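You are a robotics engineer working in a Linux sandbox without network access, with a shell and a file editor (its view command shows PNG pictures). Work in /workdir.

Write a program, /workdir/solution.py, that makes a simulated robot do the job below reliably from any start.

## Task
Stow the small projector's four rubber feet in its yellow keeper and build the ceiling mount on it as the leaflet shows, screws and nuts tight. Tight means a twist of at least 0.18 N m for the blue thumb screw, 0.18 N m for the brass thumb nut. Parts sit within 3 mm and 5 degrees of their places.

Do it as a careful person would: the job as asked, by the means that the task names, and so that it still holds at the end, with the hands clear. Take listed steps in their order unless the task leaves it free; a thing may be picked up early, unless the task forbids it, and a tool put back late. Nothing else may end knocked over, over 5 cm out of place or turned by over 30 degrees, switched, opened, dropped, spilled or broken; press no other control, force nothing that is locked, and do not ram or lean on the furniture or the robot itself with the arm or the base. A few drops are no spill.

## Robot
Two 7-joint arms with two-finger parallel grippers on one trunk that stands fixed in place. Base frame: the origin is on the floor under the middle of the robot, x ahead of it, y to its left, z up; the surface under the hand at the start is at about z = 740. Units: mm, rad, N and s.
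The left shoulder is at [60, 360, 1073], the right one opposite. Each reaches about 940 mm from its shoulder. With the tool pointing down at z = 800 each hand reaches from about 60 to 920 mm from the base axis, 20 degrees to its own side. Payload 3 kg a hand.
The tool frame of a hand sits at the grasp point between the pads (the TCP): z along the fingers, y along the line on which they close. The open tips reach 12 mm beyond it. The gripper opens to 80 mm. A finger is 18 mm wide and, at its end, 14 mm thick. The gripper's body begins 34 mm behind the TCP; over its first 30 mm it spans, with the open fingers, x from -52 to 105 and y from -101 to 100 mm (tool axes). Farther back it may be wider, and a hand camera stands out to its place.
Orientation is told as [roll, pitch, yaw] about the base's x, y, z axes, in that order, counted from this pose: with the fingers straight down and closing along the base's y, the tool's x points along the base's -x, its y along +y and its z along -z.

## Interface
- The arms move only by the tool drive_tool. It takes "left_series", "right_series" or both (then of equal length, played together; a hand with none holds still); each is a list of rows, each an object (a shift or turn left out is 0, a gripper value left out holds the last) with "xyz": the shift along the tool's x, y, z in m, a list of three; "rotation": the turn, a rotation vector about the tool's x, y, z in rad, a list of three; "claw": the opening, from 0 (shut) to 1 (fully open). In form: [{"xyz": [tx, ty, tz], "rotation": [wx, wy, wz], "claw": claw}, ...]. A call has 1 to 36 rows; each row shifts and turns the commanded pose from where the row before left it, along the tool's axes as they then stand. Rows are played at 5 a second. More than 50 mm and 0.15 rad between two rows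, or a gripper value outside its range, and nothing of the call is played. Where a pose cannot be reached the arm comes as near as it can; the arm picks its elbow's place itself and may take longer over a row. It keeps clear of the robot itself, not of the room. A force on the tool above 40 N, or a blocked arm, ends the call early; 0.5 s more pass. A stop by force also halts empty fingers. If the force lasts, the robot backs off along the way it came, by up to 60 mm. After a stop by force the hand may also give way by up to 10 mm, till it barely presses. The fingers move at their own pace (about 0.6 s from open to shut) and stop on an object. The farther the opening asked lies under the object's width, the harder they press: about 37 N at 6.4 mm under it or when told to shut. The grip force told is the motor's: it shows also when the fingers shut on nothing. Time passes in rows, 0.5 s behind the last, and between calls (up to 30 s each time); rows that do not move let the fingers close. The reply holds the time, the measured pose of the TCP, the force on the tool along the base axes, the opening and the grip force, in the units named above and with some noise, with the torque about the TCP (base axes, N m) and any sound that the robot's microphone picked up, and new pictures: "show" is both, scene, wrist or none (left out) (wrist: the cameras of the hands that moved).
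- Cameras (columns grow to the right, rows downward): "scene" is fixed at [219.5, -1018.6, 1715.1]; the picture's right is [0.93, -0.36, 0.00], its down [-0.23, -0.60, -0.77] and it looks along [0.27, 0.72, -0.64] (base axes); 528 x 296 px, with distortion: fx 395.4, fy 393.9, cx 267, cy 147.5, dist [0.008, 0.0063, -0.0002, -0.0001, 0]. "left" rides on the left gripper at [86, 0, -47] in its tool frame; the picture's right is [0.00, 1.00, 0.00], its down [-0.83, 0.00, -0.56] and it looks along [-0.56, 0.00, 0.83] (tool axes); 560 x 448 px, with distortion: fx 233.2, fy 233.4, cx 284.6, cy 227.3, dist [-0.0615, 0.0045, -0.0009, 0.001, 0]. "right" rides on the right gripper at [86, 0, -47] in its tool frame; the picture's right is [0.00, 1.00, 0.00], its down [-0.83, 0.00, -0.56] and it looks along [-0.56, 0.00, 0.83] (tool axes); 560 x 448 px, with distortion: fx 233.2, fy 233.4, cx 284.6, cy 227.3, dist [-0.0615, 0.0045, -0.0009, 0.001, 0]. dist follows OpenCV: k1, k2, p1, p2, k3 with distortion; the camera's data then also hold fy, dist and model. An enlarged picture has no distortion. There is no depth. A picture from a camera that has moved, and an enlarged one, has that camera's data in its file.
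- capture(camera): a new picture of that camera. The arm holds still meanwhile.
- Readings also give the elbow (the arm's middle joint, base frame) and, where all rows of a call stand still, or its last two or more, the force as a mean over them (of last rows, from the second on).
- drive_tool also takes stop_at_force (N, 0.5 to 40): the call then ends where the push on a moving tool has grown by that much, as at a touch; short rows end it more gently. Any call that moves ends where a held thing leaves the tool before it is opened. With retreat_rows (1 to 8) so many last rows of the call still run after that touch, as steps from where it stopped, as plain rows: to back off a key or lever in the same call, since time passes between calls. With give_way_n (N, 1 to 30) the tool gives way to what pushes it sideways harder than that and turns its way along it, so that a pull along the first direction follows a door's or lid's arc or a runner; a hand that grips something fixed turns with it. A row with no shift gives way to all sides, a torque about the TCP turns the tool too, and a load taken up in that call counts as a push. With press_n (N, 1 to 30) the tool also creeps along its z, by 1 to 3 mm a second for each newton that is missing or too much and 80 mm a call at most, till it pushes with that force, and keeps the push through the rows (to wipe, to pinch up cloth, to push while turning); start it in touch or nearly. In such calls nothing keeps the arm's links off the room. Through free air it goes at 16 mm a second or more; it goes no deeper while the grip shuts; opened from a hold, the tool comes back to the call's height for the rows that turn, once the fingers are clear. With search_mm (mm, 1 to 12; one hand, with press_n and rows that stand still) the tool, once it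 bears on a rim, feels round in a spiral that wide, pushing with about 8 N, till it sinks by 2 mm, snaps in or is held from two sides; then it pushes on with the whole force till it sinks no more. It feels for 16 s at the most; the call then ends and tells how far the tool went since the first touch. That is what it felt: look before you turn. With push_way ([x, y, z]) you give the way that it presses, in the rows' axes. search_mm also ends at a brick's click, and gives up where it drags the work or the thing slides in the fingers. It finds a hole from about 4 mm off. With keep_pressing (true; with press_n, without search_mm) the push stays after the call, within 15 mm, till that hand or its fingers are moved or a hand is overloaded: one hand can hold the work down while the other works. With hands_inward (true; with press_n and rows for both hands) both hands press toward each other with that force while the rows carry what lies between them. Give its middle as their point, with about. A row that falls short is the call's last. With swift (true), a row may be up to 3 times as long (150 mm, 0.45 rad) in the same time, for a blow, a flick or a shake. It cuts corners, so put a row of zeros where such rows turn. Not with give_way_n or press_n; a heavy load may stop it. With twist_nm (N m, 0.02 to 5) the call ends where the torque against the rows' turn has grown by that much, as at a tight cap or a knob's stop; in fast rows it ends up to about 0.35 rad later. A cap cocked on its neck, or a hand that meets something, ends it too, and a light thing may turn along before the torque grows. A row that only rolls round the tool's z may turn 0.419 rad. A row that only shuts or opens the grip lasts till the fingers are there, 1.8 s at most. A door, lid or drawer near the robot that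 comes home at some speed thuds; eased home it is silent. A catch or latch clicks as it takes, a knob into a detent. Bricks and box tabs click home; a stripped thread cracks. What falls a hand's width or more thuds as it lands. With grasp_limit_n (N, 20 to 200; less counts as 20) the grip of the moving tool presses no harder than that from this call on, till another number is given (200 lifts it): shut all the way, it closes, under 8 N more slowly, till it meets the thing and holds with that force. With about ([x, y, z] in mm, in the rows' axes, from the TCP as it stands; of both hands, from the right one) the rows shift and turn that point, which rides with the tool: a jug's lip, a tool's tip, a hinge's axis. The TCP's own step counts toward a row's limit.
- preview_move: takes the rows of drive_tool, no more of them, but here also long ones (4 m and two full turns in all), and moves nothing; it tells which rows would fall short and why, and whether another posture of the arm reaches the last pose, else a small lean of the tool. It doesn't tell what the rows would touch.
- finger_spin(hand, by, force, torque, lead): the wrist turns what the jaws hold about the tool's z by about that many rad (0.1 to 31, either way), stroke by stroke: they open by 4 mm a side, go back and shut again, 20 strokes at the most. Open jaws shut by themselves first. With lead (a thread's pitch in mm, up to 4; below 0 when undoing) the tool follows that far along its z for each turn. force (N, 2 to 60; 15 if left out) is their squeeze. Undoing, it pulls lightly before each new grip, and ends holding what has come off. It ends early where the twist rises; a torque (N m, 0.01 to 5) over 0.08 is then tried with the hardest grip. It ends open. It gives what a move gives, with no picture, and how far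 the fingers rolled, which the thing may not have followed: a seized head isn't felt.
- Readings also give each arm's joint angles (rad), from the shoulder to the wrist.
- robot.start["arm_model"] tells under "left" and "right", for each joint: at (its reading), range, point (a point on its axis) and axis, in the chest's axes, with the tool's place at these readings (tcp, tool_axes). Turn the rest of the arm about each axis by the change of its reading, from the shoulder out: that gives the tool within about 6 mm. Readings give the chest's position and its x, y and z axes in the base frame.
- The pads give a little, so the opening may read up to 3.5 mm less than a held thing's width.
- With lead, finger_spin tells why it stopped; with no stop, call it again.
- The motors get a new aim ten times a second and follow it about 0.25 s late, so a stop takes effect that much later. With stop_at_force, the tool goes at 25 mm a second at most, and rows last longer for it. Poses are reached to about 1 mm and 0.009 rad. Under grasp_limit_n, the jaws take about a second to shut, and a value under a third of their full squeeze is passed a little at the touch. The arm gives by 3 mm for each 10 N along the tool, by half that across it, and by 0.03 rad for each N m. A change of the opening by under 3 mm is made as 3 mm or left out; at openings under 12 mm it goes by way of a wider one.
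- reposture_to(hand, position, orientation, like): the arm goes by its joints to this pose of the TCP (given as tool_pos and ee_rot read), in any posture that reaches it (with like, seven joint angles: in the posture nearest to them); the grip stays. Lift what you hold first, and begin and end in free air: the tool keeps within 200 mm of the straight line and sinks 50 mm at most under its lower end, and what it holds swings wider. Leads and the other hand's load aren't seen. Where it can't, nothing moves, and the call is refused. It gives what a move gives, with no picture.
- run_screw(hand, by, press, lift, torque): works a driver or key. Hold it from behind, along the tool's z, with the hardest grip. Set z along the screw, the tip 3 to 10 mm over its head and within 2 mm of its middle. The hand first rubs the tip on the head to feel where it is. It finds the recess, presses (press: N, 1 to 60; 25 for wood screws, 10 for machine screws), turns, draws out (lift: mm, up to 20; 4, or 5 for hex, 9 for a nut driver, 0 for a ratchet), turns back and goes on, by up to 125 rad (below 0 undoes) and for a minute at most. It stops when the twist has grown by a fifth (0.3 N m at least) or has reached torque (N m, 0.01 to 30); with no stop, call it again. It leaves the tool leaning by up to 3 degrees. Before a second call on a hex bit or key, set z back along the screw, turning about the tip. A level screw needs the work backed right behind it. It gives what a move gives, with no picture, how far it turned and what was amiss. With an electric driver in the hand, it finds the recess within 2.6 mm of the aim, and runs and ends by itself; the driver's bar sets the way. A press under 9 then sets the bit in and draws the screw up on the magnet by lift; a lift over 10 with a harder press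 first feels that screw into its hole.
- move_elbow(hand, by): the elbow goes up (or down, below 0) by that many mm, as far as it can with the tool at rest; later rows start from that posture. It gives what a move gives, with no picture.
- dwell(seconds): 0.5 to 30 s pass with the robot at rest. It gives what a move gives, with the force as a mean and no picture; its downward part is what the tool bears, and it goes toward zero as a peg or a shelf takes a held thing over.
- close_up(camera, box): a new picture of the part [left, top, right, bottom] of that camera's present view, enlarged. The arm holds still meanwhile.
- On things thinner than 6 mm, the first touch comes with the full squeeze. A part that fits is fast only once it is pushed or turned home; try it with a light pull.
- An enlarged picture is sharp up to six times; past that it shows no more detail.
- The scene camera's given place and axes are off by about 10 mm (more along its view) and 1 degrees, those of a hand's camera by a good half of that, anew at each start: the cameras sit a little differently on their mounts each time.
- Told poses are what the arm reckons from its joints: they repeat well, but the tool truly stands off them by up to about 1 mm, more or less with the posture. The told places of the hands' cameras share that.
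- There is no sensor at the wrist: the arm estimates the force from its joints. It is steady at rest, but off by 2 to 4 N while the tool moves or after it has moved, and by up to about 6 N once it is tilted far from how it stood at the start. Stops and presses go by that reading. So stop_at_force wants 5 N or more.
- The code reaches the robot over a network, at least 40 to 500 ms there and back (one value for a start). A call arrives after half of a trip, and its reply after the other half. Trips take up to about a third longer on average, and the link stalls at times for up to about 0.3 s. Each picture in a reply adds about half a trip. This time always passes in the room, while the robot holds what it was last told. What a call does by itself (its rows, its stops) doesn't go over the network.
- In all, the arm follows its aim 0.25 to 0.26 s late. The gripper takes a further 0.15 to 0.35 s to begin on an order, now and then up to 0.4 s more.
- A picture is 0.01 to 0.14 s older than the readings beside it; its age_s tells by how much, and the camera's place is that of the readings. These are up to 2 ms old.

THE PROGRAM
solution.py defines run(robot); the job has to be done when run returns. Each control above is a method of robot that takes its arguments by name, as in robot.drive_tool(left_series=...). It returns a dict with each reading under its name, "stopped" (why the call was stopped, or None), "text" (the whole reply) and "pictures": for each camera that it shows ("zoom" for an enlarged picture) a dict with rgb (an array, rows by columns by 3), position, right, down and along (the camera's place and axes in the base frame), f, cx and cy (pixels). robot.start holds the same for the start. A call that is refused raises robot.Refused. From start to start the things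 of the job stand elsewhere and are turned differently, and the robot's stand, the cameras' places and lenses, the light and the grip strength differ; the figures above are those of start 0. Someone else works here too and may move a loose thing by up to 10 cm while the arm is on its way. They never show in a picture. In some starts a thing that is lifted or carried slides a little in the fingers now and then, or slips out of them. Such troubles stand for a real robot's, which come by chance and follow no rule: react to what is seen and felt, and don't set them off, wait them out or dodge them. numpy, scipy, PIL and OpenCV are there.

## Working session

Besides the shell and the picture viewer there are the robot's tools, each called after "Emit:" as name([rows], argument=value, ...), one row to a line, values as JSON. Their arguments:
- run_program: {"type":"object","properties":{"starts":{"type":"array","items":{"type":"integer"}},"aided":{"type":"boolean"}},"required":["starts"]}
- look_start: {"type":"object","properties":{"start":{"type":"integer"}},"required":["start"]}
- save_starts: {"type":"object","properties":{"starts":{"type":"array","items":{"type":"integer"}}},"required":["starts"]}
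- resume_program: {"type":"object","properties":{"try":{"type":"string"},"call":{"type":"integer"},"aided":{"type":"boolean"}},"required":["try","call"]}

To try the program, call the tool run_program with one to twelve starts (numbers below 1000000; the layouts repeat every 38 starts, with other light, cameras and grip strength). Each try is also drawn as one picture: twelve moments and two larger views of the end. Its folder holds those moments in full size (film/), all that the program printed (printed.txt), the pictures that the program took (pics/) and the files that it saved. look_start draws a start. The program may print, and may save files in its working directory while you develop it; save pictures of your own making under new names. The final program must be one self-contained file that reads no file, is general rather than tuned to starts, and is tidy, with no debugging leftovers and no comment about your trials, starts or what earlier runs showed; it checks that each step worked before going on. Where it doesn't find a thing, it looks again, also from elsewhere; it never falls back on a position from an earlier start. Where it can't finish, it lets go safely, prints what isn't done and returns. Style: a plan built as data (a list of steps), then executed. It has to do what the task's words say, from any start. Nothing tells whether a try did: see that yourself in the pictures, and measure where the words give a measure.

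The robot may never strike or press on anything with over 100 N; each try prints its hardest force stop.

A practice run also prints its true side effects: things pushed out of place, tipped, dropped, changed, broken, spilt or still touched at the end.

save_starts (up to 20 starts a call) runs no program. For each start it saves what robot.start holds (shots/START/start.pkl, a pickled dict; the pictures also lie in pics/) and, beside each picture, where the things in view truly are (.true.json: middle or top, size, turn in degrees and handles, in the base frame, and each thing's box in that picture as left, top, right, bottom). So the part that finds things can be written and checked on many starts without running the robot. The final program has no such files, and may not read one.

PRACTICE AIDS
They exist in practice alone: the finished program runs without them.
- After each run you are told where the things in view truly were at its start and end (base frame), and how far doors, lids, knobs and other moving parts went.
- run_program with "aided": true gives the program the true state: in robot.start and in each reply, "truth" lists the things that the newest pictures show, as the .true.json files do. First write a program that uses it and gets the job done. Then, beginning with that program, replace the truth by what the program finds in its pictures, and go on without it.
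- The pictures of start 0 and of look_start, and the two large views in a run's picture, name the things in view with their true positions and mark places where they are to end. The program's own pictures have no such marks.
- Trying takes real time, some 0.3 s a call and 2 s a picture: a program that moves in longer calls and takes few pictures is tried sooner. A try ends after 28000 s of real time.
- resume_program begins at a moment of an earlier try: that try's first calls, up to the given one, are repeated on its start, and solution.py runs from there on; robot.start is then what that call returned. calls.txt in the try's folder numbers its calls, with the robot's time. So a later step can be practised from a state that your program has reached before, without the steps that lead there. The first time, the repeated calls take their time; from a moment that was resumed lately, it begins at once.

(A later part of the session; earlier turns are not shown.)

```bash
cd /workdir; cat src/k_work.py
```

```text
# -------------------------------------------------------------------------------------------------- work

TIGHT = 0.18  # N m, for screws and nuts alike
TWIST_NOISE = 0.1  # of one reading
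STROKE = 1.25  # how far the wrist rolls at a time to turn them
PUSH, STIFFNESS = 32.0, 3.3  # the force on a push fit, and how many N the arm builds up for each mm that it is held back
PATIENCE = 24  # how many moves and searches one step may take


class Worker(Scout):
    """Carries out the steps of a plan: picks, puts, presses and screws, and checks each result."""

    def __init__(self, robot, seats):
        super().__init__(robot)
        self.seats = seats
        self.finished = set()  # the steps without a seat that are done
        self.tries = Counter()
        self.sunk = Counter()  # how far the part in each seat has been screwed down

    def is_done(self, step):
        if not step.seat:
            return step in self.finished
        thing = self.scene.anchor(step.seat)
        return bool(thing) and (thing.fast or {'place': True, 'align': thing.aligned}.get(step.action, False))

    def execute(self, plan):
        """Work on the first step that is not done, thinking it over after each setback, until none is left."""
        lost, trouble = None, 'there is no headway'
        while step := next((step for step in plan if not self.is_done(step)), None):
            if not self.tries[step]:
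                self.planner.shunned.clear()
            elif self.tries[step] >= PATIENCE:
                raise Setback(trouble)
            self.tries[step] += 1
            try:
                if lost:
                    self.refind(lost)
                    lost = None
                elif getattr(self, step.action)(step):
                    self.finished.add(step)
            except Setback as setback:
                lost, trouble = self.dropped() or setback.thing, str(setback)

    @property
    def held(self):
        return [hand.load for hand in self.hands if hand.load]

    def dropped(self):
        """The thing that has left the jaws unasked, if one has."""
        for hand in self.hands:
            if hand.load:
                hand.call('dwell', seconds=1.0)
                if hand.empty:
                    thing, hand.load = hand.load, None
                    return thing

    def withdraw(self):
        """Put down what is held and take both hands out of the way."""
        for _ in range(3):
            with suppress(Setback):
                self.dropped()
                if self.held:
                    self.perform(self.planner.choose(self.held, None))
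        for hand in self.hands:
            with suppress(Setback):
                self.follow_path(hand, hand.home)

    # the actions of the plan; those without a seat tell when they have finished

    def find_things(self, step):
        self.survey(stray=40 * (self.tries[step] > 1))
        return True

    def draw_near(self, step):
        """Drag the projector if some of the work on it would be out of reach."""
        stretch = self.planner.stretch
        enough = max(stretch(self.scene.projector.pose) - 20, EASY_REACH + 12)
        if self.held:
            return self.perform(self.planner.choose(self.held, None))
        if stretch(self.scene.projector.pose) < EASY_REACH + 20 or self.tries[step] > PATIENCE / 2:
            return True
        try:
            move = self.planner.drag(lambda pose: stretch(pose) < enough)
        except Blocked:
            return True
        self.perform(move)

    def gather(self, step):
        """Fetch the parts that the assembly would put out of reach later on."""
        scene = self.scene
        later = sum((seat.kind.shape.solids.moved(scene.projector.pose @ seat.pose) for seat in self.seats
                     if seat.kind not in (POST, PIN)), scene.solids(*scene.loose()))
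        for thing in scene.loose():
            thing.remote = thing.remote or not (thing in scene.riders() or self.planner.can_grip(thing, later))
        parts = self.held or [thing for thing in scene.loose() if thing.remote]
        if not parts or self.tries[step] > PATIENCE / 2:
            return True
        try:
            move = self.planner.set_aside(parts, Solids(), far=not self.held)
        except Blocked:
            return True
        self.perform(move)

    def place(self, step):
        """Take a part one leg of its way to a seat, or make room for that."""
        scene, seat = self.scene, step.seat
        if not scene.loose(seat.kind):
            self.search(seat.kind)
        intruders = [thing for thing in scene.intruders(seat) if thing not in self.held]
        parts = self.held or intruders or scene.loose(seat.kind)
        if not parts:
            self.tries[step] += PATIENCE // 3
            raise Setback(f'no {seat.kind.name} is to be found')
        if not self.held and parts[0].kind is seat.kind and scene.sits(parts[0], seat):
            self.confirm(parts[0], seat)
        elif parts[0].kind is not seat.kind or len(intruders + self.held) > 1 or any(hand.askew for hand in self.hands):
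            self.perform(self.planner.set_aside(parts, Solids()))
        else:
            try:
                move = self.planner.choose(parts, seat)
            except Blocked:
                move = self.way_out(parts, lambda thing: self.planner.choose([thing], seat))
            self.perform(move, seat)

    def press(self, step):
        self.work_on(step, self.planner.along_axis, self.press_home)

    def align(self, step):
        self.work_on(step, self.planner.across_leg, self.centre_arm)

    def tighten(self, step):
        self.work_on(step, self.planner.along_axis, self.screw_down)

    def inspect(self, _):
        """Look the assembly over from all round, for the parts that nothing holds down."""
        scene = self.scene
        views = self.circle_round(apply(scene.projector.pose, [0, -30, 120]), 110, (280,), 5)
        if not self.refit(scene.projector, views, 4.0, LEVEL):
            raise Lost(scene.projector)
        for thing in scene.all(FOOT) + scene.all(POST) + scene.all(PIN):
            seen = self.refit(thing, views, 5.0, LYING)
            if seen is False or seen and not scene.sits(thing, thing.seat):
                if thing.kind is POST:  # it cannot go back in past the pin
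                    scene.all(PIN)[0].seat = None
                raise Lost(thing, 'has left its place')
        return True

    # picking and putting

    def way_out(self, things, need):
        """A move that may end a blockage; where there is none, a loose thing is looked at anew."""
        if self.held:
            return self.planner.choose(self.held, None)
        try:
            return self.planner.make_room(things, need)
        except Blocked:
            if things[0].seat:
                raise
            raise Lost(things[0], 'cannot be got at') from None

    def perform(self, move, seat=None):
        """Carry out a pull, or a transfer to a stop or into a seat."""
        if isinstance(move, Pull):
            with self.planner.trying(move.poses[0] @ move.grip.tool):
                return self.pull(move)
        if not move.hand.load:
            with self.planner.trying(move.source @ move.grip.tool):
                self.pick(move)
        with self.planner.trying(move.site.pose @ move.grip.tool):
            self.travel(move.hand, self.planner.outlook(move, move.hand.hold))
            if move.final:
                self.install(move, seat)
            else:
                self.put_down(move)

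    def hover_over(self, hand, pose, grip):
        self.travel(hand, self.planner.hover(hand, pose @ grip.tool))
        hand.grip = grip
        hand.jaws(grip.opening)

    def close_in(self, hand, tool, thing):
        """Bring the open jaws straight on to a tool pose round a thing."""
        lowest = (carried(tool[None], finger_balls(hand.gap))[0] @ [0, 0, 1, -1]).min()
        tool = shift(z=max(0, self.scene.table + 1.2 - lowest)) @ tool
        self.planner.require_room(hand, tool, thing)
        stopped = hand.move(tool @ shift(z=-26), step=8, stop_at_force=11) or hand.move(tool, step=5, stop_at_force=7)
        if stopped and apart(hand.pose, tool)[0] > 2.5:
            hand.move(tool @ shift(z=-HOVER))
            raise Lost(thing, 'or something else was in the way of the fingers')

    def grasp(self, hand, pose, thing):
        self.close_in(hand, pose @ hand.grip.tool, thing)
        hand.jaws(0)
        if not hand.fits:
            self.release(hand)
            raise Lost(thing, 'was not between the jaws as planned')

    def release(self, hand):
        hand.load = None
        hand.jaws(max(hand.grip.opening, hand.gap + 6))
        self.back_off(hand)

    def back_off(self, hand):
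        hand.move(hand.pose @ shift(z=-HOVER), step=18, rest=1)

    def pick(self, transfer):
        thing, hand, grip = transfer[:3]
        thing.pose = transfer.source
        self.hover_over(hand, thing.pose, grip)
        self.sight(hand, thing, 7.0)
        self.grasp(hand, thing.pose, thing)
        start = hand.pose
        hand.load, hand.hold = thing, inverse(start) @ thing.pose
        hand.hold[1, 3] = inverse(grip.tool)[1, 3]
        thing.remote = thing.aligned = thing.fast = False
        if hand.move(frame(self.planner.lift(thing)) @ start, step=5, rest=1, stop_at_force=32 if thing.kind is FOOT else 14):
            hand.call('dwell', seconds=1.0)
            if not hand.empty:
                hand.move(start, step=3, stop_at_force=25)
                self.release(hand)
            raise Lost(thing, 'could not be lifted')
        self.measure_hold(hand)

    def lower(self, hand, site):
        """Take the load along the site's way until it touches or is a little beyond; tells whether it has touched."""
        def tool(height):
            return frame(-height * site.way) @ site.pose @ inverse(hand.hold)

        stopped = hand.move(tool(site.depth + 8), tool(site.depth + 3), step=8, stop_at_force=11)
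        if stopped:
            raise Setback(f'the {hand.side} arm was stopped: {stopped}')
        return hand.move(tool(-2.0), step=2.0, stop_at_force=7)

    def put_down(self, transfer):
        thing, hand = transfer[:2]
        spot, projector = transfer.site.pose[:3, 3], self.scene.projector
        if spot[2] > self.scene.table + DECK - 5 and self.refit(projector, [hand.look(spot, 150)], 4.0, LEVEL) is False:
            raise Lost(projector)
        self.measure_hold(hand)
        self.lower(hand, transfer.site)
        self.release(hand)
        self.sight(hand, thing, 16.0)

    def install(self, transfer, seat):
        """Put the load into its seat, as far as it goes without turning or hard pressing."""
        thing, hand = transfer[:2]
        variant = inverse(self.scene.site(seat).pose) @ transfer.site.pose
        site = self.measure_site(hand, seat)
        short = seat.tight + seat.slide
        site = site._replace(pose=frame(-short * site.way) @ site.pose @ variant, depth=seat.depth - short)
        self.measure_hold(hand)
        if hand.askew:
            raise Setback(f'the {thing.kind.name} has twisted in the jaws')
        self.planner.require_room(hand, site.pose @ inverse(hand.hold), thing)

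        def left():
            return (site.pose[:3, 3] - thing.pose[:3, 3]) @ site.way

        try:
            if self.lower(hand, site) and left() > seat.slack and not hand.empty:
                hand.press(site.way, 10, search_mm=3)
            if left() > seat.slack:
                raise Setback(f'the {thing.kind.name} did not go in')
        except Setback:
            hand.move(frame(min(left() - site.depth - 12, 0) * site.way) @ hand.pose, step=6)
            self.measure_hold(hand)
            raise
        self.release(hand)
        self.sunk[seat] = 0.0
        self.measure_seated(hand, thing, seat)

    def pull(self, pull):
        """Drag the projector by one of its sockets."""
        hand, grip, poses = pull
        projector = self.scene.projector
        self.hover_over(hand, projector.pose, grip)
        self.measure_projector(hand, [apply(projector.pose, grip.tool[:3, 3])])
        self.grasp(hand, projector.pose, projector)
        hold = inverse(poses[0]) @ hand.pose
        hand.drag([pose @ hold for pose in poses[1:]])
        self.scene.place(projector, poses[-1] @ inverse(poses[0]) @ projector.pose)
        self.release(hand)
        self.locate_projector()

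    # fastening

    def work_on(self, step, access, means):
        """Work on a seated part by some means, or make room for that."""
        thing = self.scene.anchor(step.seat)
        try:
            hand, grip, pose = access(thing)
        except Blocked:
            return self.perform(self.way_out([thing], access))
        with self.planner.trying(pose @ grip.tool):
            means(hand, grip, pose, thing)

    def press_home(self, hand, grip, pose, thing):
        """Press on a part's top with the shut fingertips, and feel whether it has gone all the way down."""
        if hand.pose[2, 2] > -0.999 or np.linalg.norm((hand.pose - pose)[:2, 3]) > 10 or self.planner.shunned:
            self.hover_over(hand, pose, grip)
            self.measure_seated(hand, thing, thing.seat)
        site = self.scene.site(thing.seat).pose
        home = frame(apply(site, [0, 0, 2 * thing.kind.middle[2] + TIP]), hand.pose[:3, :3])
        hand.jaws(0)
        hand.move(home @ shift(z=-9), step=20)
        stopped = hand.steer([home @ shift(z=PUSH / STIFFNESS)], step=1.5, rest=2)
        thing.fast = not stopped and hand.reading('ft_force')[2] > PUSH / 2 and -3 < (hand.pose - home)[2, 3] < 1.2
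        hand.steer([home @ shift(z=-HOVER)], step=15, rest=1)
        hand.jaws(grip.opening)
        self.measure_seated(hand, thing, thing.seat)
        if not thing.fast:
            raise Setback(f'the {thing.kind.name} does not go home')

    def centre_arm(self, hand, grip, pose, screw):
        """Pinch an arm's leg where it belongs, so that its end drops round the spacer's step if it has ridden up."""
        arm = self.scene.anchor(screw.seat.clamps)
        self.hover_over(hand, pose, grip)
        self.measure_projector(hand, [screw.pose[:3, 3]])
        self.grasp(hand, self.scene.projector.pose @ arm.seat.pose, arm)
        self.release(hand)
        if self.offset_under(hand, arm, screw) > 1.8 and len(self.planner.shunned) < 2:
            raise Setback('the mount arm does not lie flat on its spacer')
        screw.aligned = True

    def screw_down(self, hand, grip, pose, thing):
        """Turn a part stroke by stroke until the jaws slip on it, with a twist that is measured to be enough."""
        seat, grip = thing.seat, grip._replace(tool=grip.tool @ turn(Z, -STROKE / 2))
        self.hover_over(hand, pose, grip)
        self.measure_seated(hand, thing, seat)
        self.close_in(hand, frame(thing.pose[:3, 3], pose[:3, :3]) @ grip.tool, thing)
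        lead, rising, idle, slow = seat.pitch * STROKE / (2 * np.pi), False, [], []
        try:
            hand.jaws(grip.opening, grasp_limit_n=seat.squeeze)
            for depth in np.arange(self.sunk[seat] + lead, max(self.sunk[seat], seat.tight) + 16 * lead, lead):
                count = 7 if rising or depth > seat.tight else 1  # the twist peaks at the rim's lobes, so it is read often
                twists = [hand.roll(thing, STROKE / count, True, lead * (depth < seat.tight) / count) for _ in range(count)]
                idle.append(hand.roll(thing, -STROKE, False))
                rising, slow = np.mean(twists) - np.mean(idle + [0]) > TIGHT / 2, slow[-7:] + [twists] if count > 1 else []
                if not rising:
                    self.sunk[seat] = depth
                elif len(slow) > 2 and np.mean(slow, 0).max() - np.mean(idle) > TIGHT + 1.5 * TWIST_NOISE / np.sqrt(len(slow)):
                    break
            else:
                raise Setback(f'the {thing.kind.name} does not get tight')
            thing.fast = self.sunk[seat] > seat.tight - 1.5
            if not thing.fast:
                for angle in (STROKE, -STROKE) * 4:
                    hand.roll(thing, angle, shut=angle < 0)
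                self.sunk[seat], thing.aligned = self.sunk[seat] - 4 * lead, False
                raise Setback(f'the {thing.kind.name} jammed')
        finally:
            hand.jaws(grip.opening, grasp_limit_n=200)
            self.back_off(hand)
        self.measure_seated(hand, thing, seat)
```

```bash
cd /workdir; mkdir -p bak/c12a; cp src/* bak/c12a/; cat src/e_hand.py src/i_plan.py src/l_run.py
```

```text
# ------------------------------------------------------------------------------------------------- hands

class Setback(Exception):
    """A step did not go as planned and has to be thought over."""

    thing = None  # what has to be looked for anew


class Blocked(Setback):
    """No clear way was found; nothing has moved."""


class Lost(Setback):
    """A thing is not where it was thought to be."""

    def __init__(self, thing, text='is not seen where it should be'):
        super().__init__(f'the {thing.kind.name} {text}')
        self.thing = thing


def camera_pose(picture):
    left, _, right = np.linalg.svd(np.array([picture['right'], picture['down'], picture['along']]).T)
    return frame(picture['position'], left @ right)


class Hand:
    """One arm with its gripper and camera."""

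    def __init__(self, robot, side, readings):
        self.robot, self.side, self.readings = robot, side, readings
        self.arm = Arm(readings['arm_model'][side], frame(readings['chest position'], np.array(readings['chest axes']).T))
        picture = readings['pictures'][side]
        self.mount = inverse(self.pose) @ camera_pose(picture)
        self.wide = View(picture, np.eye(4))
        self.bulge = picture['dist'][0]
        found = hues(picture['rgb']).reshape(-1, 3)
        self.wood = np.median(found[(found[:, 0] - found[:, 1] > 0.45) & (found[:, 2] > 3.9)], 0)
        self.aim = self.pose  # where the next rows are taken to start
        self.load = self.grip = self.hold = None  # the thing in the jaws, how it was taken and its pose in the tool
        self.unsure = False  # whether that pose is in doubt
        outward = 1 if side == 'left' else -1
        self.home = self.arm.posture(frame([380, 470 * outward, 1100], DOWN))

    def reading(self, name):
        return np.array(self.readings[f'{self.side}_{name}'], float)

    @property
    def pose(self):
        return frame(self.reading('tool_pos'), Rotation.from_euler('xyz', self.reading('ee_rot')).as_matrix() @ DOWN)

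    @property
    def joints(self):
        return self.reading('joint angles')

    @property
    def gap(self):
        return float(self.reading('finger_gap'))

    @property
    def empty(self):
        return self.gap < 1.2

    @property
    def fits(self):
        """Whether the shut jaws are as wide as the grip should make them."""
        return abs(self.gap - self.grip.width + 1) < 3.5

    @property
    def askew(self):
        return bool(self.load) and (self.unsure or not self.fits)

    def call(self, control, **arguments):
        try:
            reply = getattr(self.robot, control)(**arguments)
        except self.robot.Refused as refusal:
            raise Blocked(f'{control} was refused: {refusal}') from None
        self.readings.update(reply)
        if control == 'reposture_to' or reply.get('stopped') or 'press_n' in arguments:
            self.aim = self.pose
        if self.load:
            self.load.pose = self.pose @ self.hold
        return reply

    def play(self, rows, **options):
        """Play rows; tells why they were stopped, if they were."""
        for k in range(0, len(rows), 36):
            stopped = self.call('drive_tool', **{f'{self.side}_series': rows[k:k + 36]}, **options)['stopped']
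            if stopped:
                return stopped

    def steer(self, poses, step=40.0, rest=0, **options):
        """Lead the aim through the poses in straight lines, step mm to the row, then stand still for some rows."""
        rows, here = [], self.aim
        for pose in poses:
            first = here
            distance, angle = apart(first, pose)
            count = max(1, int(np.ceil(max(distance / step, angle / 0.13))))
            for k in range(1, count + 1):
                there = between(first, pose, k / count)
                twist, here = to_twist(inverse(here) @ there), there
                rows.append({'xyz': (twist[:3] / 1000).tolist(), 'rotation': twist[3:].tolist()})
        self.aim = here
        return self.play(rows + [{'xyz': [0, 0, 0]}] * rest, **options)

    def move(self, *poses, **options):
        """Go through the poses; tells why the hand has not arrived, if it hasn't."""
        self.aim = between(self.aim, self.pose, 0.6)
        stopped = self.steer(poses, **options)
        if apart(self.aim, self.pose)[0] > 6:
            self.steer([self.pose], step=4, rest=1)
            return stopped or 'it fell short'
        return stopped

    def drag(self, poses):
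        """Pull something heavy through the poses. The arm lags, so it aims beyond the last one and then eases off."""
        if not self.steer(poses, step=5, rest=2):
            self.steer([frame(poses[-1][:3, 3] - self.pose[:3, 3]) @ poses[-1]], step=4, rest=2)
        self.steer([self.pose], step=4, rest=2)

    def reposture(self, joints):
        """Go to a posture by the joints; the last bit to a nearly stretched one has to be driven in a line."""
        pose = self.arm.tool(joints)
        if joints[3] < 0.86:
            inward = unit(self.arm.shoulder - apply(self.arm.links(joints)[3], self.arm.wrist))
            found, cost = self.arm.postures(frame([15 * inward]) @ pose, joints, 2.0)
            if not np.isfinite(cost[0]):
                raise Blocked(f'the {self.side} arm cannot stretch so far')
            self.reposture(found[0])
            stopped = self.move(pose, step=8, rest=1)
        else:
            angles = Rotation.from_matrix(pose[:3, :3] @ DOWN).as_euler('xyz')
            stopped = self.call('reposture_to', hand=self.side, position=pose[:3, 3].tolist(), orientation=angles.tolist(),
                                like=joints.tolist())['stopped']
        if stopped:
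            raise Setback(f'the {self.side} arm was stopped: {stopped}')

    def jaws(self, gap, **options):
        self.play([{'claw': float(np.clip(gap / 80, 0, 1))}], **options)

    def press(self, way, force, **options):
        """Creep along a direction until the tool pushes with a force."""
        self.play([{'xyz': [0, 0, 0]}] * 8, press_n=force, push_way=(way @ self.pose[:3, :3]).tolist(), **options)

    def roll(self, thing, angle, shut, feed=0.0):
        """Shut the jaws on a thing or open them, roll about z and feed along it; gives the twist read at the end."""
        count = int(np.ceil(abs(angle) / 0.419))
        jaws = [] if shut and self.fits else [{'claw': 0 if shut else self.grip.opening / 80}]
        rows = [{'xyz': [0, 0, feed / count / 1000], 'rotation': [0, 0, angle / count]}] * count
        if self.play(jaws + rows) or self.gap < self.grip.width - 4.5:
            raise Lost(thing, 'could not be turned')
        self.aim = self.aim @ shift(z=feed) @ turn(Z, angle)
        return -self.reading('ft_torque') @ self.pose[:3, 2]

    def zoom(self, box):
        picture = self.call('close_up', camera=self.side, box=[int(round(v)) for v in box])['pictures']['zoom']
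        return View(picture, self.pose @ self.mount, hand_solids(self.gap).moved(self.pose), self.wood)

    def panorama(self):
        """Enlarged views of all that the camera sees beyond the fingers."""
        tile = self.wide.size / 3
        return [self.zoom(np.r_[corner * tile, (corner + 1) * tile]) for corner in np.indices((3, 2)).reshape(2, -1).T]

    def look(self, point, radius):
        """An enlarged view of a ball in the room, or None where the camera does not face it."""
        local, lens = apply(inverse(self.pose @ self.mount), point), self.wide
        slope = local[:2] / max(local[2], 1.0)
        middle = lens.centre + lens.focal * slope * (1 + self.bulge * min(slope @ slope, 3))
        if not lens.inside(middle, 0):
            return None
        half = lens.size / 2 * np.clip(2 * radius * lens.focal / local[2] / lens.size[1], 1 / 6, 1)
        middle = np.clip(middle, half, lens.size - half)
        return self.zoom(np.r_[middle - half, middle + half])


# -------------------------------------------------------------------------------------------------- plan

@dataclass(eq=False)
class Seat:
    """The place of one part, in the projector's frame."""
    name: str
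    kind: Kind
    pose: np.ndarray
    marks: list  # what the part goes into or onto: each a seat (None for the projector itself) and a point
    depth: float  # how far it goes in
    way: tuple = (0, 0, -1)
    tight: float = 0.0  # the last stretch of the depth, which takes pressing or, with a pitch, turning
    pitch: float = 0.0
    squeeze: float = 200.0  # the grip to turn it with: the jaws slip before the thread comes to harm
    slack: float = 2.0  # how much earlier it may come to a stop
    slide: float = 0.0  # the stretch before the tight one that it slides by itself
    clamps: 'Seat' = None


Step = namedtuple('Step', 'action seat', defaults=[None])


def build_plan():
    feet = [Seat(f'rubber foot {k + 1} in the keeper', FOOT, shift(x, y, RING_FLOOR), [(None, (x, y, 88))], 5.8,
                 tight=3.0, slack=1.5) for k, (x, y) in enumerate(RINGS)]
    spacers = [Seat(f'spacer {k + 1} in its socket', SPACER, shift(x, y, SOCKET_FLOOR), [(None, (x, y, 94))], 5.0, slack=2.5)
               for k, (x, y) in enumerate(SOCKETS)]
    bores = [(spacer, (x, y, 107.5)) for spacer, (x, y) in zip(spacers, SOCKETS)]
    arms = [Seat(f'arm {k + 1} on its spacers', ARM, half @ shift(STUD_X, 0, ARM_TOP), bores[2 * k:2 * k + 2], 2.5, slack=1.5)
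            for k, half in enumerate(HALVES)]
    screws = [Seat(f'thumb screw {k + 1} in its socket', SCREW, shift(x, y, ARM_TOP), [bores[k]], 21.5, tight=3.2, pitch=0.8,
                   squeeze=27.0, slide=7.0, clamps=arms[k // 2]) for k, (x, y) in enumerate(SOCKETS)]
    studs = [(arm, (x, 0, 120)) for arm, x in zip(arms, (STUD_X, -STUD_X))]
    disc = Seat('the disc on the studs', DISC, shift(z=DISC_TOP), studs, 15.5, slack=2.5)
    nuts = [Seat(f'thumb nut {k + 1} on its stud', NUT, shift(*stud[1][:2], DISC_TOP), [stud], 12.5, tight=6.0, pitch=1.0,
                 slack=3.5) for k, stud in enumerate(studs)]
    cheeks = [(disc, (0, y, DISC_TOP + PIN_HEIGHT)) for y in (-CHEEK, CHEEK)]
    post = Seat('the drop post in the clevis', POST, shift(z=DISC_TOP), cheeks, 45.5, slack=2.5)
    pin = Seat('the locking pin through the post', PIN, frame(cheeks[0][1], rotation(X, np.pi / 2)), cheeks, 46.0, (0, 1, 0))
    return ([Step('find_things'), Step('draw_near')]
            + [Step(action, foot) for foot in feet for action in ('place', 'press')]
            + [Step('gather')] + [Step('place', seat) for seat in spacers + arms + screws]
            + [Step(action, screw) for action in ('align', 'tighten') for screw in screws]
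            + [Step('place', seat) for seat in [disc] + nuts]
            + [Step('tighten', nut) for nut in nuts]
            + [Step('place', post), Step('place', pin), Step('inspect')])


def run(robot):
    plan = build_plan()
    worker = Worker(robot, [step.seat for step in plan if step.action == 'place'])
    try:
        worker.execute(plan)
    except Setback as setback:
        print(f'Giving up: {setback}.')
    worker.withdraw()
    for step in plan:
        if not worker.is_done(step):
            print('Not done:', step.action.replace('_', ' '), step.seat.name if step.seat else '')
```

```bash
cd /workdir; cat src/j_scout.py; cat dev/log.sh; cat dev/build.sh
```

```text
# ------------------------------------------------------------------------------------------------- scout

TABLE = 740.0
TALL, LOW = 272.0, 110.0  # the heights of the leaflet and of all else on the table
STATIONS = [(470, 280, 0), (745, 200, 0), (745, 130, 180), (640, 330, -90), (610, 110, 70)]  # x, y outward, degrees

# How far a thing may be from where it is thought to be: along and about x, y and z.
LYING = (3, 3, 0.7, 0.03, 0.03, 0.05)
LEVEL = (1.5, 1.5, 0.5, 0.0005, 0.0005, 0.004)
SHOVED = (5, 5, 0.5, 0.0005, 0.0005, 0.05)
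GOING_IN = (0.7, 0.7, 2.0, 0.03, 0.03, 0.03)
SEATED = (0.7, 0.7, 0.2, 0.0005, 0.0005, 0.004)
TILTED = (1.5, 1.5, 1.0, 0.015, 0.015, 0.015)
HELD = (0.8, 0.3, 1.2, 0.015, 0.025, 0.015)


class Scout:
    """Moves the hands about, finds the things on the table and keeps track of them."""

    def __init__(self, robot):
        readings = dict(robot.start)
        self.hands = [Hand(robot, side, readings) for side in ('left', 'right')]
        self.scene = Scene(TABLE)
        self.planner = Planner(self.scene, self.hands)
        self.random = np.random.default_rng(0)

    # getting about

    def travel(self, hand, joints):
        """Park the other hand and go to a posture."""
        for other in self.hands:
            if other is not hand and np.abs(other.joints - other.home).max() > 0.5:
                self.follow_path(other, other.home)
        self.follow_path(hand, joints)

    def follow_path(self, hand, joints, tries=4):
        for way in self.planner.paths(hand, joints):
            start = hand.joints
            try:
                for posture in way:
                    hand.reposture(posture)
                return
            except Blocked:
                if np.abs(hand.joints - start).max() > 0.02:
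                    if tries:
                        return self.follow_path(hand, joints, tries - 1)
                    break
        raise Blocked(f'the {hand.side} arm finds no clear path')

    def visit(self, hand, postures):
        """Yields at each of the postures that there is a clear path to."""
        for joints in postures:
            try:
                self.travel(hand, joints)
            except Blocked:
                continue
            yield

    def tour(self, stray):
        """Views of the whole table, hand by hand, from stations that stray by some mm and degrees from the usual."""
        views = {}
        for hand, outward in zip(self.hands, (1, -1)):
            stations = (STATIONS + stray * self.random.uniform(-1, 1, (len(STATIONS), 3))) * [1, outward, outward]
            tools = frame(np.c_[stations[:, :2], np.full(len(stations), TABLE + 310)], rotation(Z, rad(stations[:, 2])) @ DOWN)
            postures, costs = hand.arm.postures(tools)
            postures = sorted(postures[np.isfinite(costs)], key=lambda joints: joints[6])
            views[hand] = [view for _ in self.visit(hand, postures) for view in hand.panorama()]
        return views

    def circle_round(self, point, radius, distances, count, hand=None):
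        """Views of a ball from sides that are as unlike as can be, by the nearest empty hand if none is given."""
        hand = hand or min(self.hands, key=lambda each: np.linalg.norm(point - each.arm.shoulder) + 400 * bool(each.load))
        postures = self.planner.viewpoints(hand, point, distances, count, self.scene.layer(LOW))
        views = []
        for _ in self.visit(hand, postures):
            hand.call('dwell', seconds=0.5)
            views.append(hand.look(point, radius))
        return [view for view in views if view]

    # finding

    def survey(self, stray):
        """Find the projector, calibrate both cameras on its keeper, then find all else."""
        scene = self.scene
        scene.things, scene.unknown = [], scene.layer(TALL)
        tour = self.tour(stray)
        views = sum(tour.values(), [])
        self.calibrate_on(find_projector(views, scene, self.random), tour)
        boxes = map_table(views, scene)
        scene.things += [Thing(FOOT, scene.projector.pose @ shift(x, y, SOCKET_FLOOR)) for x, y in SOCKETS]
        hints = {kind: self.collect(kind, views, REGION) for kind in STOCK}
        if not scene.missing(LEAFLET):
            scene.unknown = Solids()
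        for kind in STOCK:
            self.search(kind, hints[kind], tours=1 if kind.grips else 0)
        known = np.vstack([apply(thing.pose, thing.kind.balls[:, :3]) for thing in scene.things]) * [1, 1, 0] + scene.table * Z
        scene.unknown, scene.clutter = Solids(), sum((box for box in boxes if box.distance(known).min() > 20), Solids())

    def calibrate_on(self, pose, tour):
        """Correct the cameras' mounts and the tour's views, given the projector's rough pose."""
        scene = self.scene
        behind = min(PROJECTOR.shape.solids.moved(pose).bounds()[1][:, 0].max(), 800)
        scene.unknown = scene.layer(LOW) + scene.layer(TALL, behind)
        poses = []
        for hand in self.hands[::-1]:
            views = self.circle_round(apply(pose, KEEPER.middle), 85, (190, 320), 7, hand)
            correction, found, agreed = calibrate(KEEPER.shape, pose, views) if len(views) > 3 else (None, None, 0)
            if agreed < 4:
                raise Setback(f'the {hand.side} camera could not be calibrated')
            hand.mount = hand.mount @ correction
            for view in tour[hand]:
                view.pose = view.pose @ correction
            poses.append(found)
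        if apart(*poses)[0] > 5:
            raise Setback('the hands do not agree on where the projector is')
        pose = between(*poses, 0.5)
        scene.table = pose[2, 3]
        scene.things = [Thing(PROJECTOR, scene.level(pose))]

    def collect(self, kind, views, region):
        """Add the missing things of a kind that the views show; gives the places where one may be but isn't sure."""
        scene, hints = self.scene, []
        if scene.missing(kind) and views:
            for merit, thing in find(kind, scene.missing(kind), views, scene, region, self.random):
                if merit > kind.proof and scene.missing(kind):
                    scene.things.append(thing)
                else:
                    hints.append(thing.middle)
        return hints

    def look_about(self, kind, point, radius):
        """Take stock of what lies round a point; gives the places where a missing thing of a kind may be."""
        scene, radius = self.scene, radius + kind.radius
        views = self.circle_round(point, radius, (np.clip(2.2 * radius, 220, 340),), 4)
        near = [thing for thing in scene.things if thing.solids.distance(point[None])[0] < radius and not thing.seat
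                and thing.kind not in (PROJECTOR, LEAFLET) and all(thing is not hand.load for hand in self.hands)]
        gone = [thing for thing in near if self.refit(thing, views, 5.0, LYING if thing.kind.grips else SHOVED) is False]
        scene.things = [thing for thing in scene.things if thing not in gone]
        for other in {thing.kind: None for thing in gone if thing.kind is not kind}:
            self.collect(other, views, point[:2] + [[-radius - other.radius], [radius + other.radius]])
        return self.collect(kind, views, point[:2] + [[-radius], [radius]])

    def search(self, kind, hints=(), tours=2):
        """Look closely at the hinted places, then all over the table, until nothing of a kind is missing."""
        for left in range(tours, -1, -1):
            for point in hints[:3]:
                if self.scene.missing(kind):
                    self.look_about(kind, point, 40)
            if not self.scene.missing(kind) or not left:
                return
            hints = self.collect(kind, sum(self.tour(40).values(), []), REGION)

    def refind(self, thing):
        """Look for a thing that is no longer where it was thought to be; the projector may have taken it along."""
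        scene = self.scene
        if thing is scene.projector or thing in scene.riders():
            if self.locate_projector() > 3 or thing is scene.projector:
                return
        if thing in scene.things:
            scene.things.remove(thing)
        floor = scene.table + (DECK if thing.gap_to(scene.projector) < 70 and thing.middle[2] > scene.table + DECK else 15)
        self.search(thing.kind, self.look_about(thing.kind, np.r_[thing.middle[:2], floor], 115))

    def locate_projector(self):
        """Find the projector anew, keeping off all places where it may be; tells how far it has gone."""
        scene, projector = self.scene, self.scene.projector
        before = projector.pose
        top = max(thing.solids.bounds()[1][:, 2].max() for thing in [projector] + scene.riders())
        scene.unknown = cylinder(270, 0, top - scene.table, before)
        try:
            for again in (False, True, True):
                views = sum(self.tour(40).values(), []) if again else self.circle_round(projector.middle + 35 * Z, 210, (340,), 4)
                poses = []
                with suppress(Setback):
                    poses = find_projector(views, scene, self.random) @ frame(np.outer([0, -25, 25], X))
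                if self.refit(projector, views, 14.0, SHOVED, poses):
                    return np.linalg.norm(apply(projector.pose, OUTPOSTS) - apply(before, OUTPOSTS), axis=1).max()
        finally:
            scene.unknown = Solids()
        raise Lost(projector, 'is not to be found')

    # measuring

    def refit(self, thing, views, search, spread, others=(), axes=np.eye(3)):
        """Measure a thing anew, near its pose or some other ones: True if it is there, False if not, None if unclear."""
        scene, views = self.scene, [view for view in views if view]
        shape, blockers = thing.kind.shape, scene.solids(thing)
        if thing is scene.projector:
            scene.place(thing, scene.level(thing.pose))
            shape, blockers = scene.assembly(), scene.solids(thing, *(part for part in scene.things if part.seat))

        def sought(pose):
            for radius, reach in [(search, 5.0), (4.0, 2.5), (0.0, 1.0)] if search > 10 else [(search, 1.0)]:
                result = fit(shape, pose, views, spread, blockers, radius, reach, axes=axes)
                pose = result.pose
            return result

        found = fit(shape, thing.pose, views, spread, blockers, 0.0, 1.2, axes=axes)
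        for poses, margin in (([thing.pose], 1.0), (others, 1.3)):
            if found.support < 0.75 and len(poses):
                best = max(map(sought, poses), key=evidence)
                found = best if evidence(best) > max(margin * evidence(found), evidence(found)) else found
        if found.count >= 15 and found.support >= thing.kind.proof - 0.12:
            scene.place(thing, found.pose)
            return True
        return False if found.count >= 40 and found.support < 0.3 else None

    def sight(self, hand, thing, search):
        if not self.refit(thing, [hand.look(thing.middle, thing.kind.radius + search)], search, LYING):
            raise Lost(thing)

    def measure_projector(self, hand, points):
        """Measure the projector as it is built so far, round some points on it; gives the close views of these."""
        views = [hand.look(point, 26) for point in points]
        if not self.refit(self.scene.projector, views + [hand.look(np.mean(points, 0), 90)], 4.0, LEVEL):
            raise Lost(self.scene.projector)
        return views

    def measure_site(self, hand, seat):
        """Measure where a seat is, by the projector and by what shows of the things that bear its marks."""
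        for view, (by, _) in zip(self.measure_projector(hand, self.scene.site(seat).marks), seat.marks):
            if by and self.scene.anchor(by):
                self.refit(self.scene.anchor(by), [view], 2.0, SEATED)
        return self.scene.site(seat)

    def measure_hold(self, hand):
        """Make sure that the load is still in the jaws, and measure how it lies there."""
        thing = hand.load
        if hand.empty:
            raise Lost(thing, 'has left the jaws')
        pivot = hand.pose @ shift(z=PAD_MIDDLE)
        near = [] if thing.kind.round and head_on(inverse(hand.hold)) else [-8, 8, -18, 18, -30, 30]
        for swings, margin in ((near, 6), (range(-90, 91, 12), thing.kind.radius)):
            swung = pivot @ turn(Y, rad(swings)) @ inverse(pivot) @ thing.pose
            seen = self.refit(thing, [hand.look(thing.middle, thing.kind.radius + margin)], 4.0, HELD, swung, hand.pose[:3, :3])
            if seen is not False:
                break
        hand.unsure = seen is False
        if seen:
            hand.hold = inverse(hand.pose) @ thing.pose

    def measure_seated(self, hand, thing, seat):
        """Look at a thing that has been put in a seat, and note whether it sits there."""
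        site = self.measure_site(hand, seat)
        goal = site.pose
        thing.pose = goal @ shift(z=0 if thing.fast else seat.tight)
        views = [hand.look(thing.middle, thing.kind.radius + 8)]
        leaning = thing.pose @ SPINS[::4] @ turn(X, rad(13)) @ inverse(SPINS[::4]) if seat.tight else ()
        if not self.refit(thing, views, 5.0, GOING_IN, leaning, goal[:3, :3]):
            raise Lost(thing)
        thing.fast = thing.fast and self.scene.sits(thing, seat)
        if not self.scene.sits(thing, seat):
            thing.seat = None
            raise Lost(thing, 'does not sit in its place')
        thing.seat = seat
        if thing.fast or not seat.tight:
            thing.pose = goal
        if not seat.tight:
            self.refit(thing, views, 2.0, SEATED, axes=goal[:3, :3])

    def confirm(self, thing, seat):
        """Look from several sides at a thing that seems to be in a seat already, and note whether it is."""
        if not self.refit(thing, self.circle_round(thing.middle, thing.kind.radius + 10, (220,), 3), 4.0, GOING_IN):
            raise Lost(thing)
        thing.seat = seat if self.scene.sits(thing, seat) else None

    def offset_under(self, hand, arm, screw):
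        """How far an arm's hole lies beside the socket of a screw."""
        scene = self.scene
        views = self.measure_projector(hand, [screw.pose[:3, 3]])
        socket, pose = scene.projector.pose @ screw.seat.pose, arm.pose
        hole = inverse(arm.seat.pose) @ screw.seat.pose
        found = max((fit(ARM.shape, pose, [view for view in views if view], TILTED, scene.solids(arm), search, 2.0)
                     for search in (0.0, 4.0)), key=evidence)
        return abs((inverse(socket) @ found.pose @ hole)[0, 3])

#!/bin/bash
# log.sh RUN_DIR_PREFIX FROMSTEP [lines] : compact log
f=$(ls -d /workdir/runs/$1*|head -1)/log.txt
sed -n "/STEP $2 /,\$p" $f | uniq | awk '/REFUSED/{if(r++>0)next} !/REFUSED/{r=0} {print}' | sed 's/thumb //; s/mount //; s/  */ /g; s/\[ /[/g; s/ ok sup//; s/stopped: stopped in/stop/; s/; the com\]/]/' | cut -c1-${W:-200} | head -${3:-80}
#!/bin/bash
cd /workdir; cat src/*.py $(for e in "$@"; do echo dev/$e.py; done) > solution.py; python -c "import ast;ast.parse(open('solution.py').read())" && wc -l solution.py
```

```bash
cd /workdir; W=200 bash dev/log.sh 042_start27 10 70; cat dev/h.py
```

```text
STEP 10 gather 
 PULL left [656.52 103.91 739.27] -> [628.77 77.57 739.27] 4 deg cpu 148
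 fit#47 measure_projector projector 0.78 n 513 d [0.05 0.26 -0.14] rot 0.2
 gap 25.3 grip 27.6
 fit#48 locate_projector projector 0.65 n 1521 d [3.06 1.16 -0.23] rot 0.3
 projector moved by 4.0
 transfer screw left [859. 94. 751.] -> [484. 508. 752.] STOP lean [19, 0] w 41.3 SPARE cpu 152
 fit#49 sight screw 0.70 n 272 d [0.56 0.68 0.83] rot 3.5
 SETBACK sb1 call 509: the screw or something else was in the way of the fingers @ gather>pick>grasp>close_in
 find#17 screw x1 4v 1s 0.69(860,94,751 90°)
 transfer screw left [860. 95. 752.] -> [484. 508. 752.] STOP lean [15, 0] w 41.3 cpu 154
 fit#50 sight screw 0.74 n 249 d [-0.3 -0.29 0.63] rot 1.0
 SETBACK sb2 call 528: the screw or something else was in the way of the fingers @ gather>pick>grasp>close_in
 find#18 screw x1 4v 1s 0.72(860,94,752 90°)
 transfer screw left [860. 95. 752.] -> [484. 508. 752.] STOP lean [19, 1] w 41.3 SPARE cpu 157
 fit#51 sight screw 0.74 n 250 d [0.12 -0.21 0.57] rot 1.6
 SETBACK sb3 call 547: the screw or something else was in the way of the fingers @ gather>pick>grasp>close_in
 find#19 screw x1 4v 2s 0.72(860,94,752 90°)
 transfer screw left [860. 94. 752.] -> [484. 508. 752.] STOP lean [20, 0] w 41.3 SPARE cpu 160
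 fit#52 sight screw 0.73 n 252 d [0.36 -0.13 0.67] rot 1.9
 SETBACK sb4 call 566: the screw or something else was in the way of the fingers @ gather>pick>grasp>close_in
 find#20 screw x1 4v 1s 0.72(860,94,752 90°)
 transfer screw left [860. 94. 752.] -> [484. 508. 752.] STOP lean [21, 0] w 41.3 SPARE cpu 163
 fit#53 sight screw 0.71 n 249 d [-0.3 0. 0.51] rot 1.0
 SETBACK sb5 call 585: the screw or something else was in the way of the fingers @ gather>pick>grasp>close_in
 find#21 screw x1 4v 1s 0.72(860,94,752 90°)
 transfer screw left [860. 95. 752.] -> [484. 508. 752.] STOP lean [20, 5] w 41.3 SPARE cpu 165
 fit#54 sight screw 0.76 n 254 d [-0.04 0. 0.65] rot 2.0
 SETBACK sb6 call 604: the screw or something else was in the way of the fingers @ gather>pick>grasp>close_in
 find#22 screw x1 4v 1s 0.72(860,94,752 90°)
ENOUGH at 10 t 849 cpu 167 | pull | pull | 10:screw or something else was in way of fingers | 10:thumb screw or something else was in way of fingers | 10:thumb screw or something else was in way of fi
SEATS=lambda plan:[s.seat for s in plan if s.action=='place']
import pickle,time,os,glob,traceback,sys
np.set_printoptions(precision=2,suppress=True,linewidth=170)
LOG=dict(n=0,calls=0,f=0,s=0); EVENTS=[]; WK=[]
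KINDS={k.name:k for k in list(globals().values()) if isinstance(k,Kind)}
_print=print; _out=open('log.txt','w')
def print(*a,loud=False):
    _print(*a,file=_out,flush=True)
    if loud: _print(*a,flush=True)
def slim(v): return dict(jpg=cv2.imencode('.jpg',v.rgb,[1,95,cv2.IMWRITE_JPEG_SAMPLING_FACTOR,cv2.IMWRITE_JPEG_SAMPLING_FACTOR_444])[1],f=v.focal,cx=v.centre[0],cy=v.centre[1],pose=v.pose,hand=(v.hand.poses,v.hand.sizes),wood=v.wood)
_refit=Scout.refit; _fit=fit; LAST=[]
def fit(*a,**k):
    r=_fit(*a,**k); LAST.append(r); del LAST[:-50]; return r
def refit(self,thing,views,*a,**k):
    old=thing.pose; del LAST[:]; ok=_refit(self,thing,views,*a,**k); LOG['n']+=1; P=thing.kind is PROJECTOR; b=self.scene.solids(thing,*[t for t in self.scene.things if t.seat and P])
    best=max(LAST,key=evidence) if LAST else Fit(old,0,0,0); d=apply(best.pose,thing.kind.middle)-apply(old,thing.kind.middle); who=sys._getframe(1).f_code.co_name
    print('  fit#%d %s %s %s sup %s n %d d'%(LOG['n'],who,thing.kind.name,{True:'ok',False:'FAIL',None:'UNCLEAR'}[ok],'/'.join(dict.fromkeys('%.2f'%f.support for f in (LAST[0],best))),best.count),d,'rot %.1f'%np.degrees(twist_between(thing.kind,old,best.pose)))
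    os.makedirs('fits',exist_ok=True)
    pickle.dump(dict(parts=[(t.kind.name,inverse(thing.pose)@t.pose) for t in self.scene.things if t.seat and P],kind=thing.kind.name,old=old,new=best.pose,views=[slim(v) for v in views if v][:6],blockers=(b.poses,b.sizes),a=a,k=k,who=who,ok=ok),open('fits/%d.pkl'%LOG['n'],'wb'))
    return ok
Scout.refit=refit
def dump(sc): return dict(clutter=(sc.clutter.poses,sc.clutter.sizes),table=sc.table,free=sc.free,outline=sc.outline,things=[(t.kind.name,t.pose,t.seat and t.seat.name,t.fast+2*t.aligned) for t in sc.things])
_find=find; SEEN={}
def find(kind,count,views,scene,region,random):
    t=time.process_time(); r=_find(kind,count,views,scene,region,random); LOG['f']+=1; os.makedirs('finds',exist_ok=True)
    if SEEN.get('v') is not views[0]: SEEN.update(v=views[0],n=LOG['f']); pickle.dump([slim(v) for v in views],open('finds/v%d.pkl'%LOG['f'],'wb'))
    pickle.dump(dict(kind=kind.name,count=count,views=SEEN['n'],scene=dump(scene),region=region,found=[(m,t.pose) for m,t in r]),open('finds/%d.pkl'%LOG['f'],'wb'))
    print('  find#%d %s x%d %dv %.0fs'%(LOG['f'],kind.name,count,len(views),time.process_time()-t),' '.join('%.2f(%d,%d,%d %d°)'%(m,*t.middle,np.degrees(np.arccos(np.clip(t.pose[2,2],-1,1)))) for m,t in r[:count+1])); return r
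_cal=calibrate
def calibrate(*a):
    r=_cal(*a); print('  calibrated',len(a[2]),r[2],to_twist(r[0])*[1,1,1,57,57,57],r[1][:3,3],'%.2f'%np.degrees(heading(r[1]))); return r
_call=Hand.call
def call(self,control,**a):
    try: r=_call(self,control,**a); LOG['calls']+=1
    except Setback as e:
        print('   REFUSED after %d'%LOG['calls'],e,self.side,self.joints,'->',np.array(a.get('like',0))); raise
    if r.get('stopped') and 'as much as was asked' not in r['stopped'] and control!='finger_spin': print('   [%d %s STOP: %s]'%(LOG['calls'],control,r['stopped'][:200]),self.reading('ft_force'))
    T=[l for l in r['text'].split('\n') if not l.startswith(('left_','right_','chest','t:','stopped','stops so far'))]
    if control=='finger_spin': print('   spin[%d] %.1f rad z %.2f'%(LOG['calls'],r['fingers rolled'],self.pose[2,3]),self.reading('ft_force'),r['stopped'],' | '.join(l for l in T if not l.startswith(('fingers','strokes'))))
    elif 'search_mm' in a or 'ound' in ' '.join(T): print('   TEXT[%d]'%LOG['calls'],' | '.join(T)[:400])
    elif 'press_n' in a: print('   pressed z %.2f'%self.pose[2,3],self.reading('ft_force'))
    return r
Hand.call=call
def snapshot(w): return dict(readings={k:v for k,v in w.hands[0].readings.items() if k!='pictures'},mounts=[x.mount for x in w.hands],**dump(w.scene),shunned=list(w.planner.shunned),
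    loads=[h.load and h.load in w.scene.things and (w.scene.things.index(h.load),tuple(h.grip),h.hold) for h in w.hands])
_dropped=Worker.dropped
def dropped(self):
    e=sys.exc_info()[1]
    if e:
        LOG['s']+=1; pickle.dump(snapshot(self),open('sb%d.pkl'%LOG['s'],'wb')); where=[f.name for f in traceback.extract_tb(e.__traceback__) if f.name not in('execute','perform','wrapped','trying','work_on')]
        print(' SETBACK sb%d call %d: %s'%(LOG['s'],LOG['calls'],e),'@','>'.join(where)); EVENTS.append('%d:%s'%(LOG.get('k',0),str(e).replace('the ','')[:60]))
    return _dropped(self)
Worker.dropped=dropped
def wrap_method(cls,name,before=None,after=None):
    f=getattr(cls,name)
    def wrapped(self,*a,**k):
        if before: before(self,*a,**k)
        r=f(self,*a,**k)
        if after: after(self,r,*a,**k)
        return r
    setattr(cls,name,wrapped)
lean=lambda p:int(np.degrees(np.arccos(np.clip(-p[2,2],-1,1))))
def b_perform(w,m,seat=None):
    if isinstance(m,Pull): print(' PULL',m.hand.side,m.poses[0][:3,3],'->',m.poses[-1][:3,3],'%.0f deg'%np.degrees(apart(m.poses[0],m.poses[-1])[1]),'cpu %.0f'%time.process_time()); EVENTS.append('pull')
    else: print(' transfer',m.thing.kind.name,m.hand.side,m.thing.middle.round(),'->',m.site.pose[:3,3].round(),'final' if m.final else 'STOP','lean',[lean(p@m.grip.tool) for p in (m.source,m.site.pose)],'w',m.grip.width,'SPARE'*m.grip.spare,'cpu %.0f'%time.process_time())
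wrap_method(Worker,'perform',b_perform)
wrap_method(Worker,'grasp',None,lambda w,r,h,g,t:print('   gap',h.gap,'grip',h.reading('grip_force')))
wrap_method(Worker,'lower',None,lambda w,r,h,s:print('   lowered','touch' if r else 'NO TOUCH',(h.load.pose[:3,3]-s.pose[:3,3]),h.reading('ft_force')))
wrap_method(Scout,'locate_projector',None,lambda w,r:print('   projector moved by %.1f'%r))
def a_steer(h,r,poses,step=40,rest=0,**k):
    if step==1.5: print('   pushed',h.side,'dz %.2f'%((h.pose-poses[0])[2,3]-PUSH/STIFFNESS),'xy',(h.pose-poses[0])[:2,3],'z %.1f'%h.pose[2,3],h.reading('ft_force'),h.joints)
wrap_method(Hand,'steer',None,a_steer)
TW=[]
SUB=[]
def a_stroke(h,r,thing,angle,shut,feed=0):
    if shut: SUB.append(r)
    elif SUB: TW.append('%s%d/%d'%('*'*(len(SUB)>1),100*np.mean(SUB),100*r)); del SUB[:]
wrap_method(Hand,'roll',None,a_stroke)
wrap_method(Scout,'offset_under',None,lambda w,r,*a:print('   arm offset %.2f'%r))
def a_back(w,h):
    if TW: print('   strokes',len(TW),*TW,h.reading('ft_force')); del TW[:]
wrap_method(Worker,'back_off',a_back)
_sits=Scene.sits
def sits(sc,t,seat):
    r=_sits(sc,t,seat); s=sc.site(seat); off=t.middle-apply(s.pose,t.kind.middle); m='   sits %s out %.2f aside %.2f angle %.1f'%(bool(r),-off@s.way,np.linalg.norm(np.cross(off,s.way)),np.degrees(twist_between(t.kind,t.pose,s.pose)))
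    if m!=LOG.get('m'): print(m)
    LOG['m']=m; return r
Scene.sits=sits
def save(w,k):
    h=w.hands[0]; h.call('dwell',seconds=0.5);
    st=dict(k=k,log=dict(LOG),model=h.readings['arm_model'],**snapshot(w)); st['log']['pics']={s:p for s,p in LOG['pics'].items() if s!='scene'}
    pickle.dump(st,open('ck%d.pkl'%k,'wb'))
    print('== checkpoint step',k,'call',LOG['calls'],'t',h.readings['t'],'cpu %.0f'%time.process_time())
def rebuild(w,st,plan):
    sc=w.scene; sc.table,sc.free,sc.outline=st['table'],st['free'],st['outline']; sc.things=[]; sc.clutter=Solids(*st.get("clutter",()))
    for n,p,s,f in st['things']:
        t=Thing(KINDS[n],p); t.seat=next((x.seat for x in plan if x.seat and x.seat.name==s),None); t.fast=bool(f&1); t.aligned=f>1; sc.things.append(t)
    for x,m in zip(w.hands,st['mounts']): x.mount=m
def restore(robot,plan):
    if robot.start['t']<1: LOG['pics']=robot.start['pictures']; return Worker(robot,SEATS(plan))
    st=pickle.load(open(open('/workdir/dev/from.txt').read().strip(),'rb')); LOG.update(st['log']); robot.start['arm_model']=st['model']; robot.start['pictures']=LOG['pics']; w=Worker(robot,SEATS(plan))
    rebuild(w,st,plan); w.finished={s for s in plan[:st['k']] if not s.seat}; w.sunk.update({x.seat:x.seat.tight for x in w.scene.things if x.fast}); return w
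LASTSTEP=99; HOOK=None; MAXTRIES=12; MAXEVENTS=16
class Enough(Exception): pass
def run(robot):
    plan=build_plan(); w=restore(robot,plan); WK.append(w)
    def b_step(w,step):
        k=plan.index(step)
        if k!=LOG.get('k'):
            LOG['k']=k
            if k and not w.held and not os.path.exists('ck%d.pkl'%k): save(w,k)
            if k>=LASTSTEP: raise Enough()
            print('STEP',k,step.action,step.seat.name if step.seat else '')
        if HOOK: HOOK(w,k,plan)
        if w.tries[step]>MAXTRIES or len(EVENTS)>MAXEVENTS: raise Enough()
    LOG.pop('k',None)
    for a in {s.action for s in plan}: wrap_method(Worker,a,b_step)
    try:
        try: w.execute(plan); end='DONE'
        except Setback as e: end='GAVE UP at %d: %s'%(LOG['k'],e)
        except Enough: end='ENOUGH at %s'%LOG['k']
        w.withdraw()
    except Exception as e: end='CRASH at %s %r'%(LOG.get('k'),e); print(traceback.format_exc())
    print(end,'t %.0f cpu %.0f'%(w.hands[0].readings['t'],time.process_time()),'|',' | '.join(EVENTS[:8]),'(%d events)'%len(EVENTS),loud=True)
```

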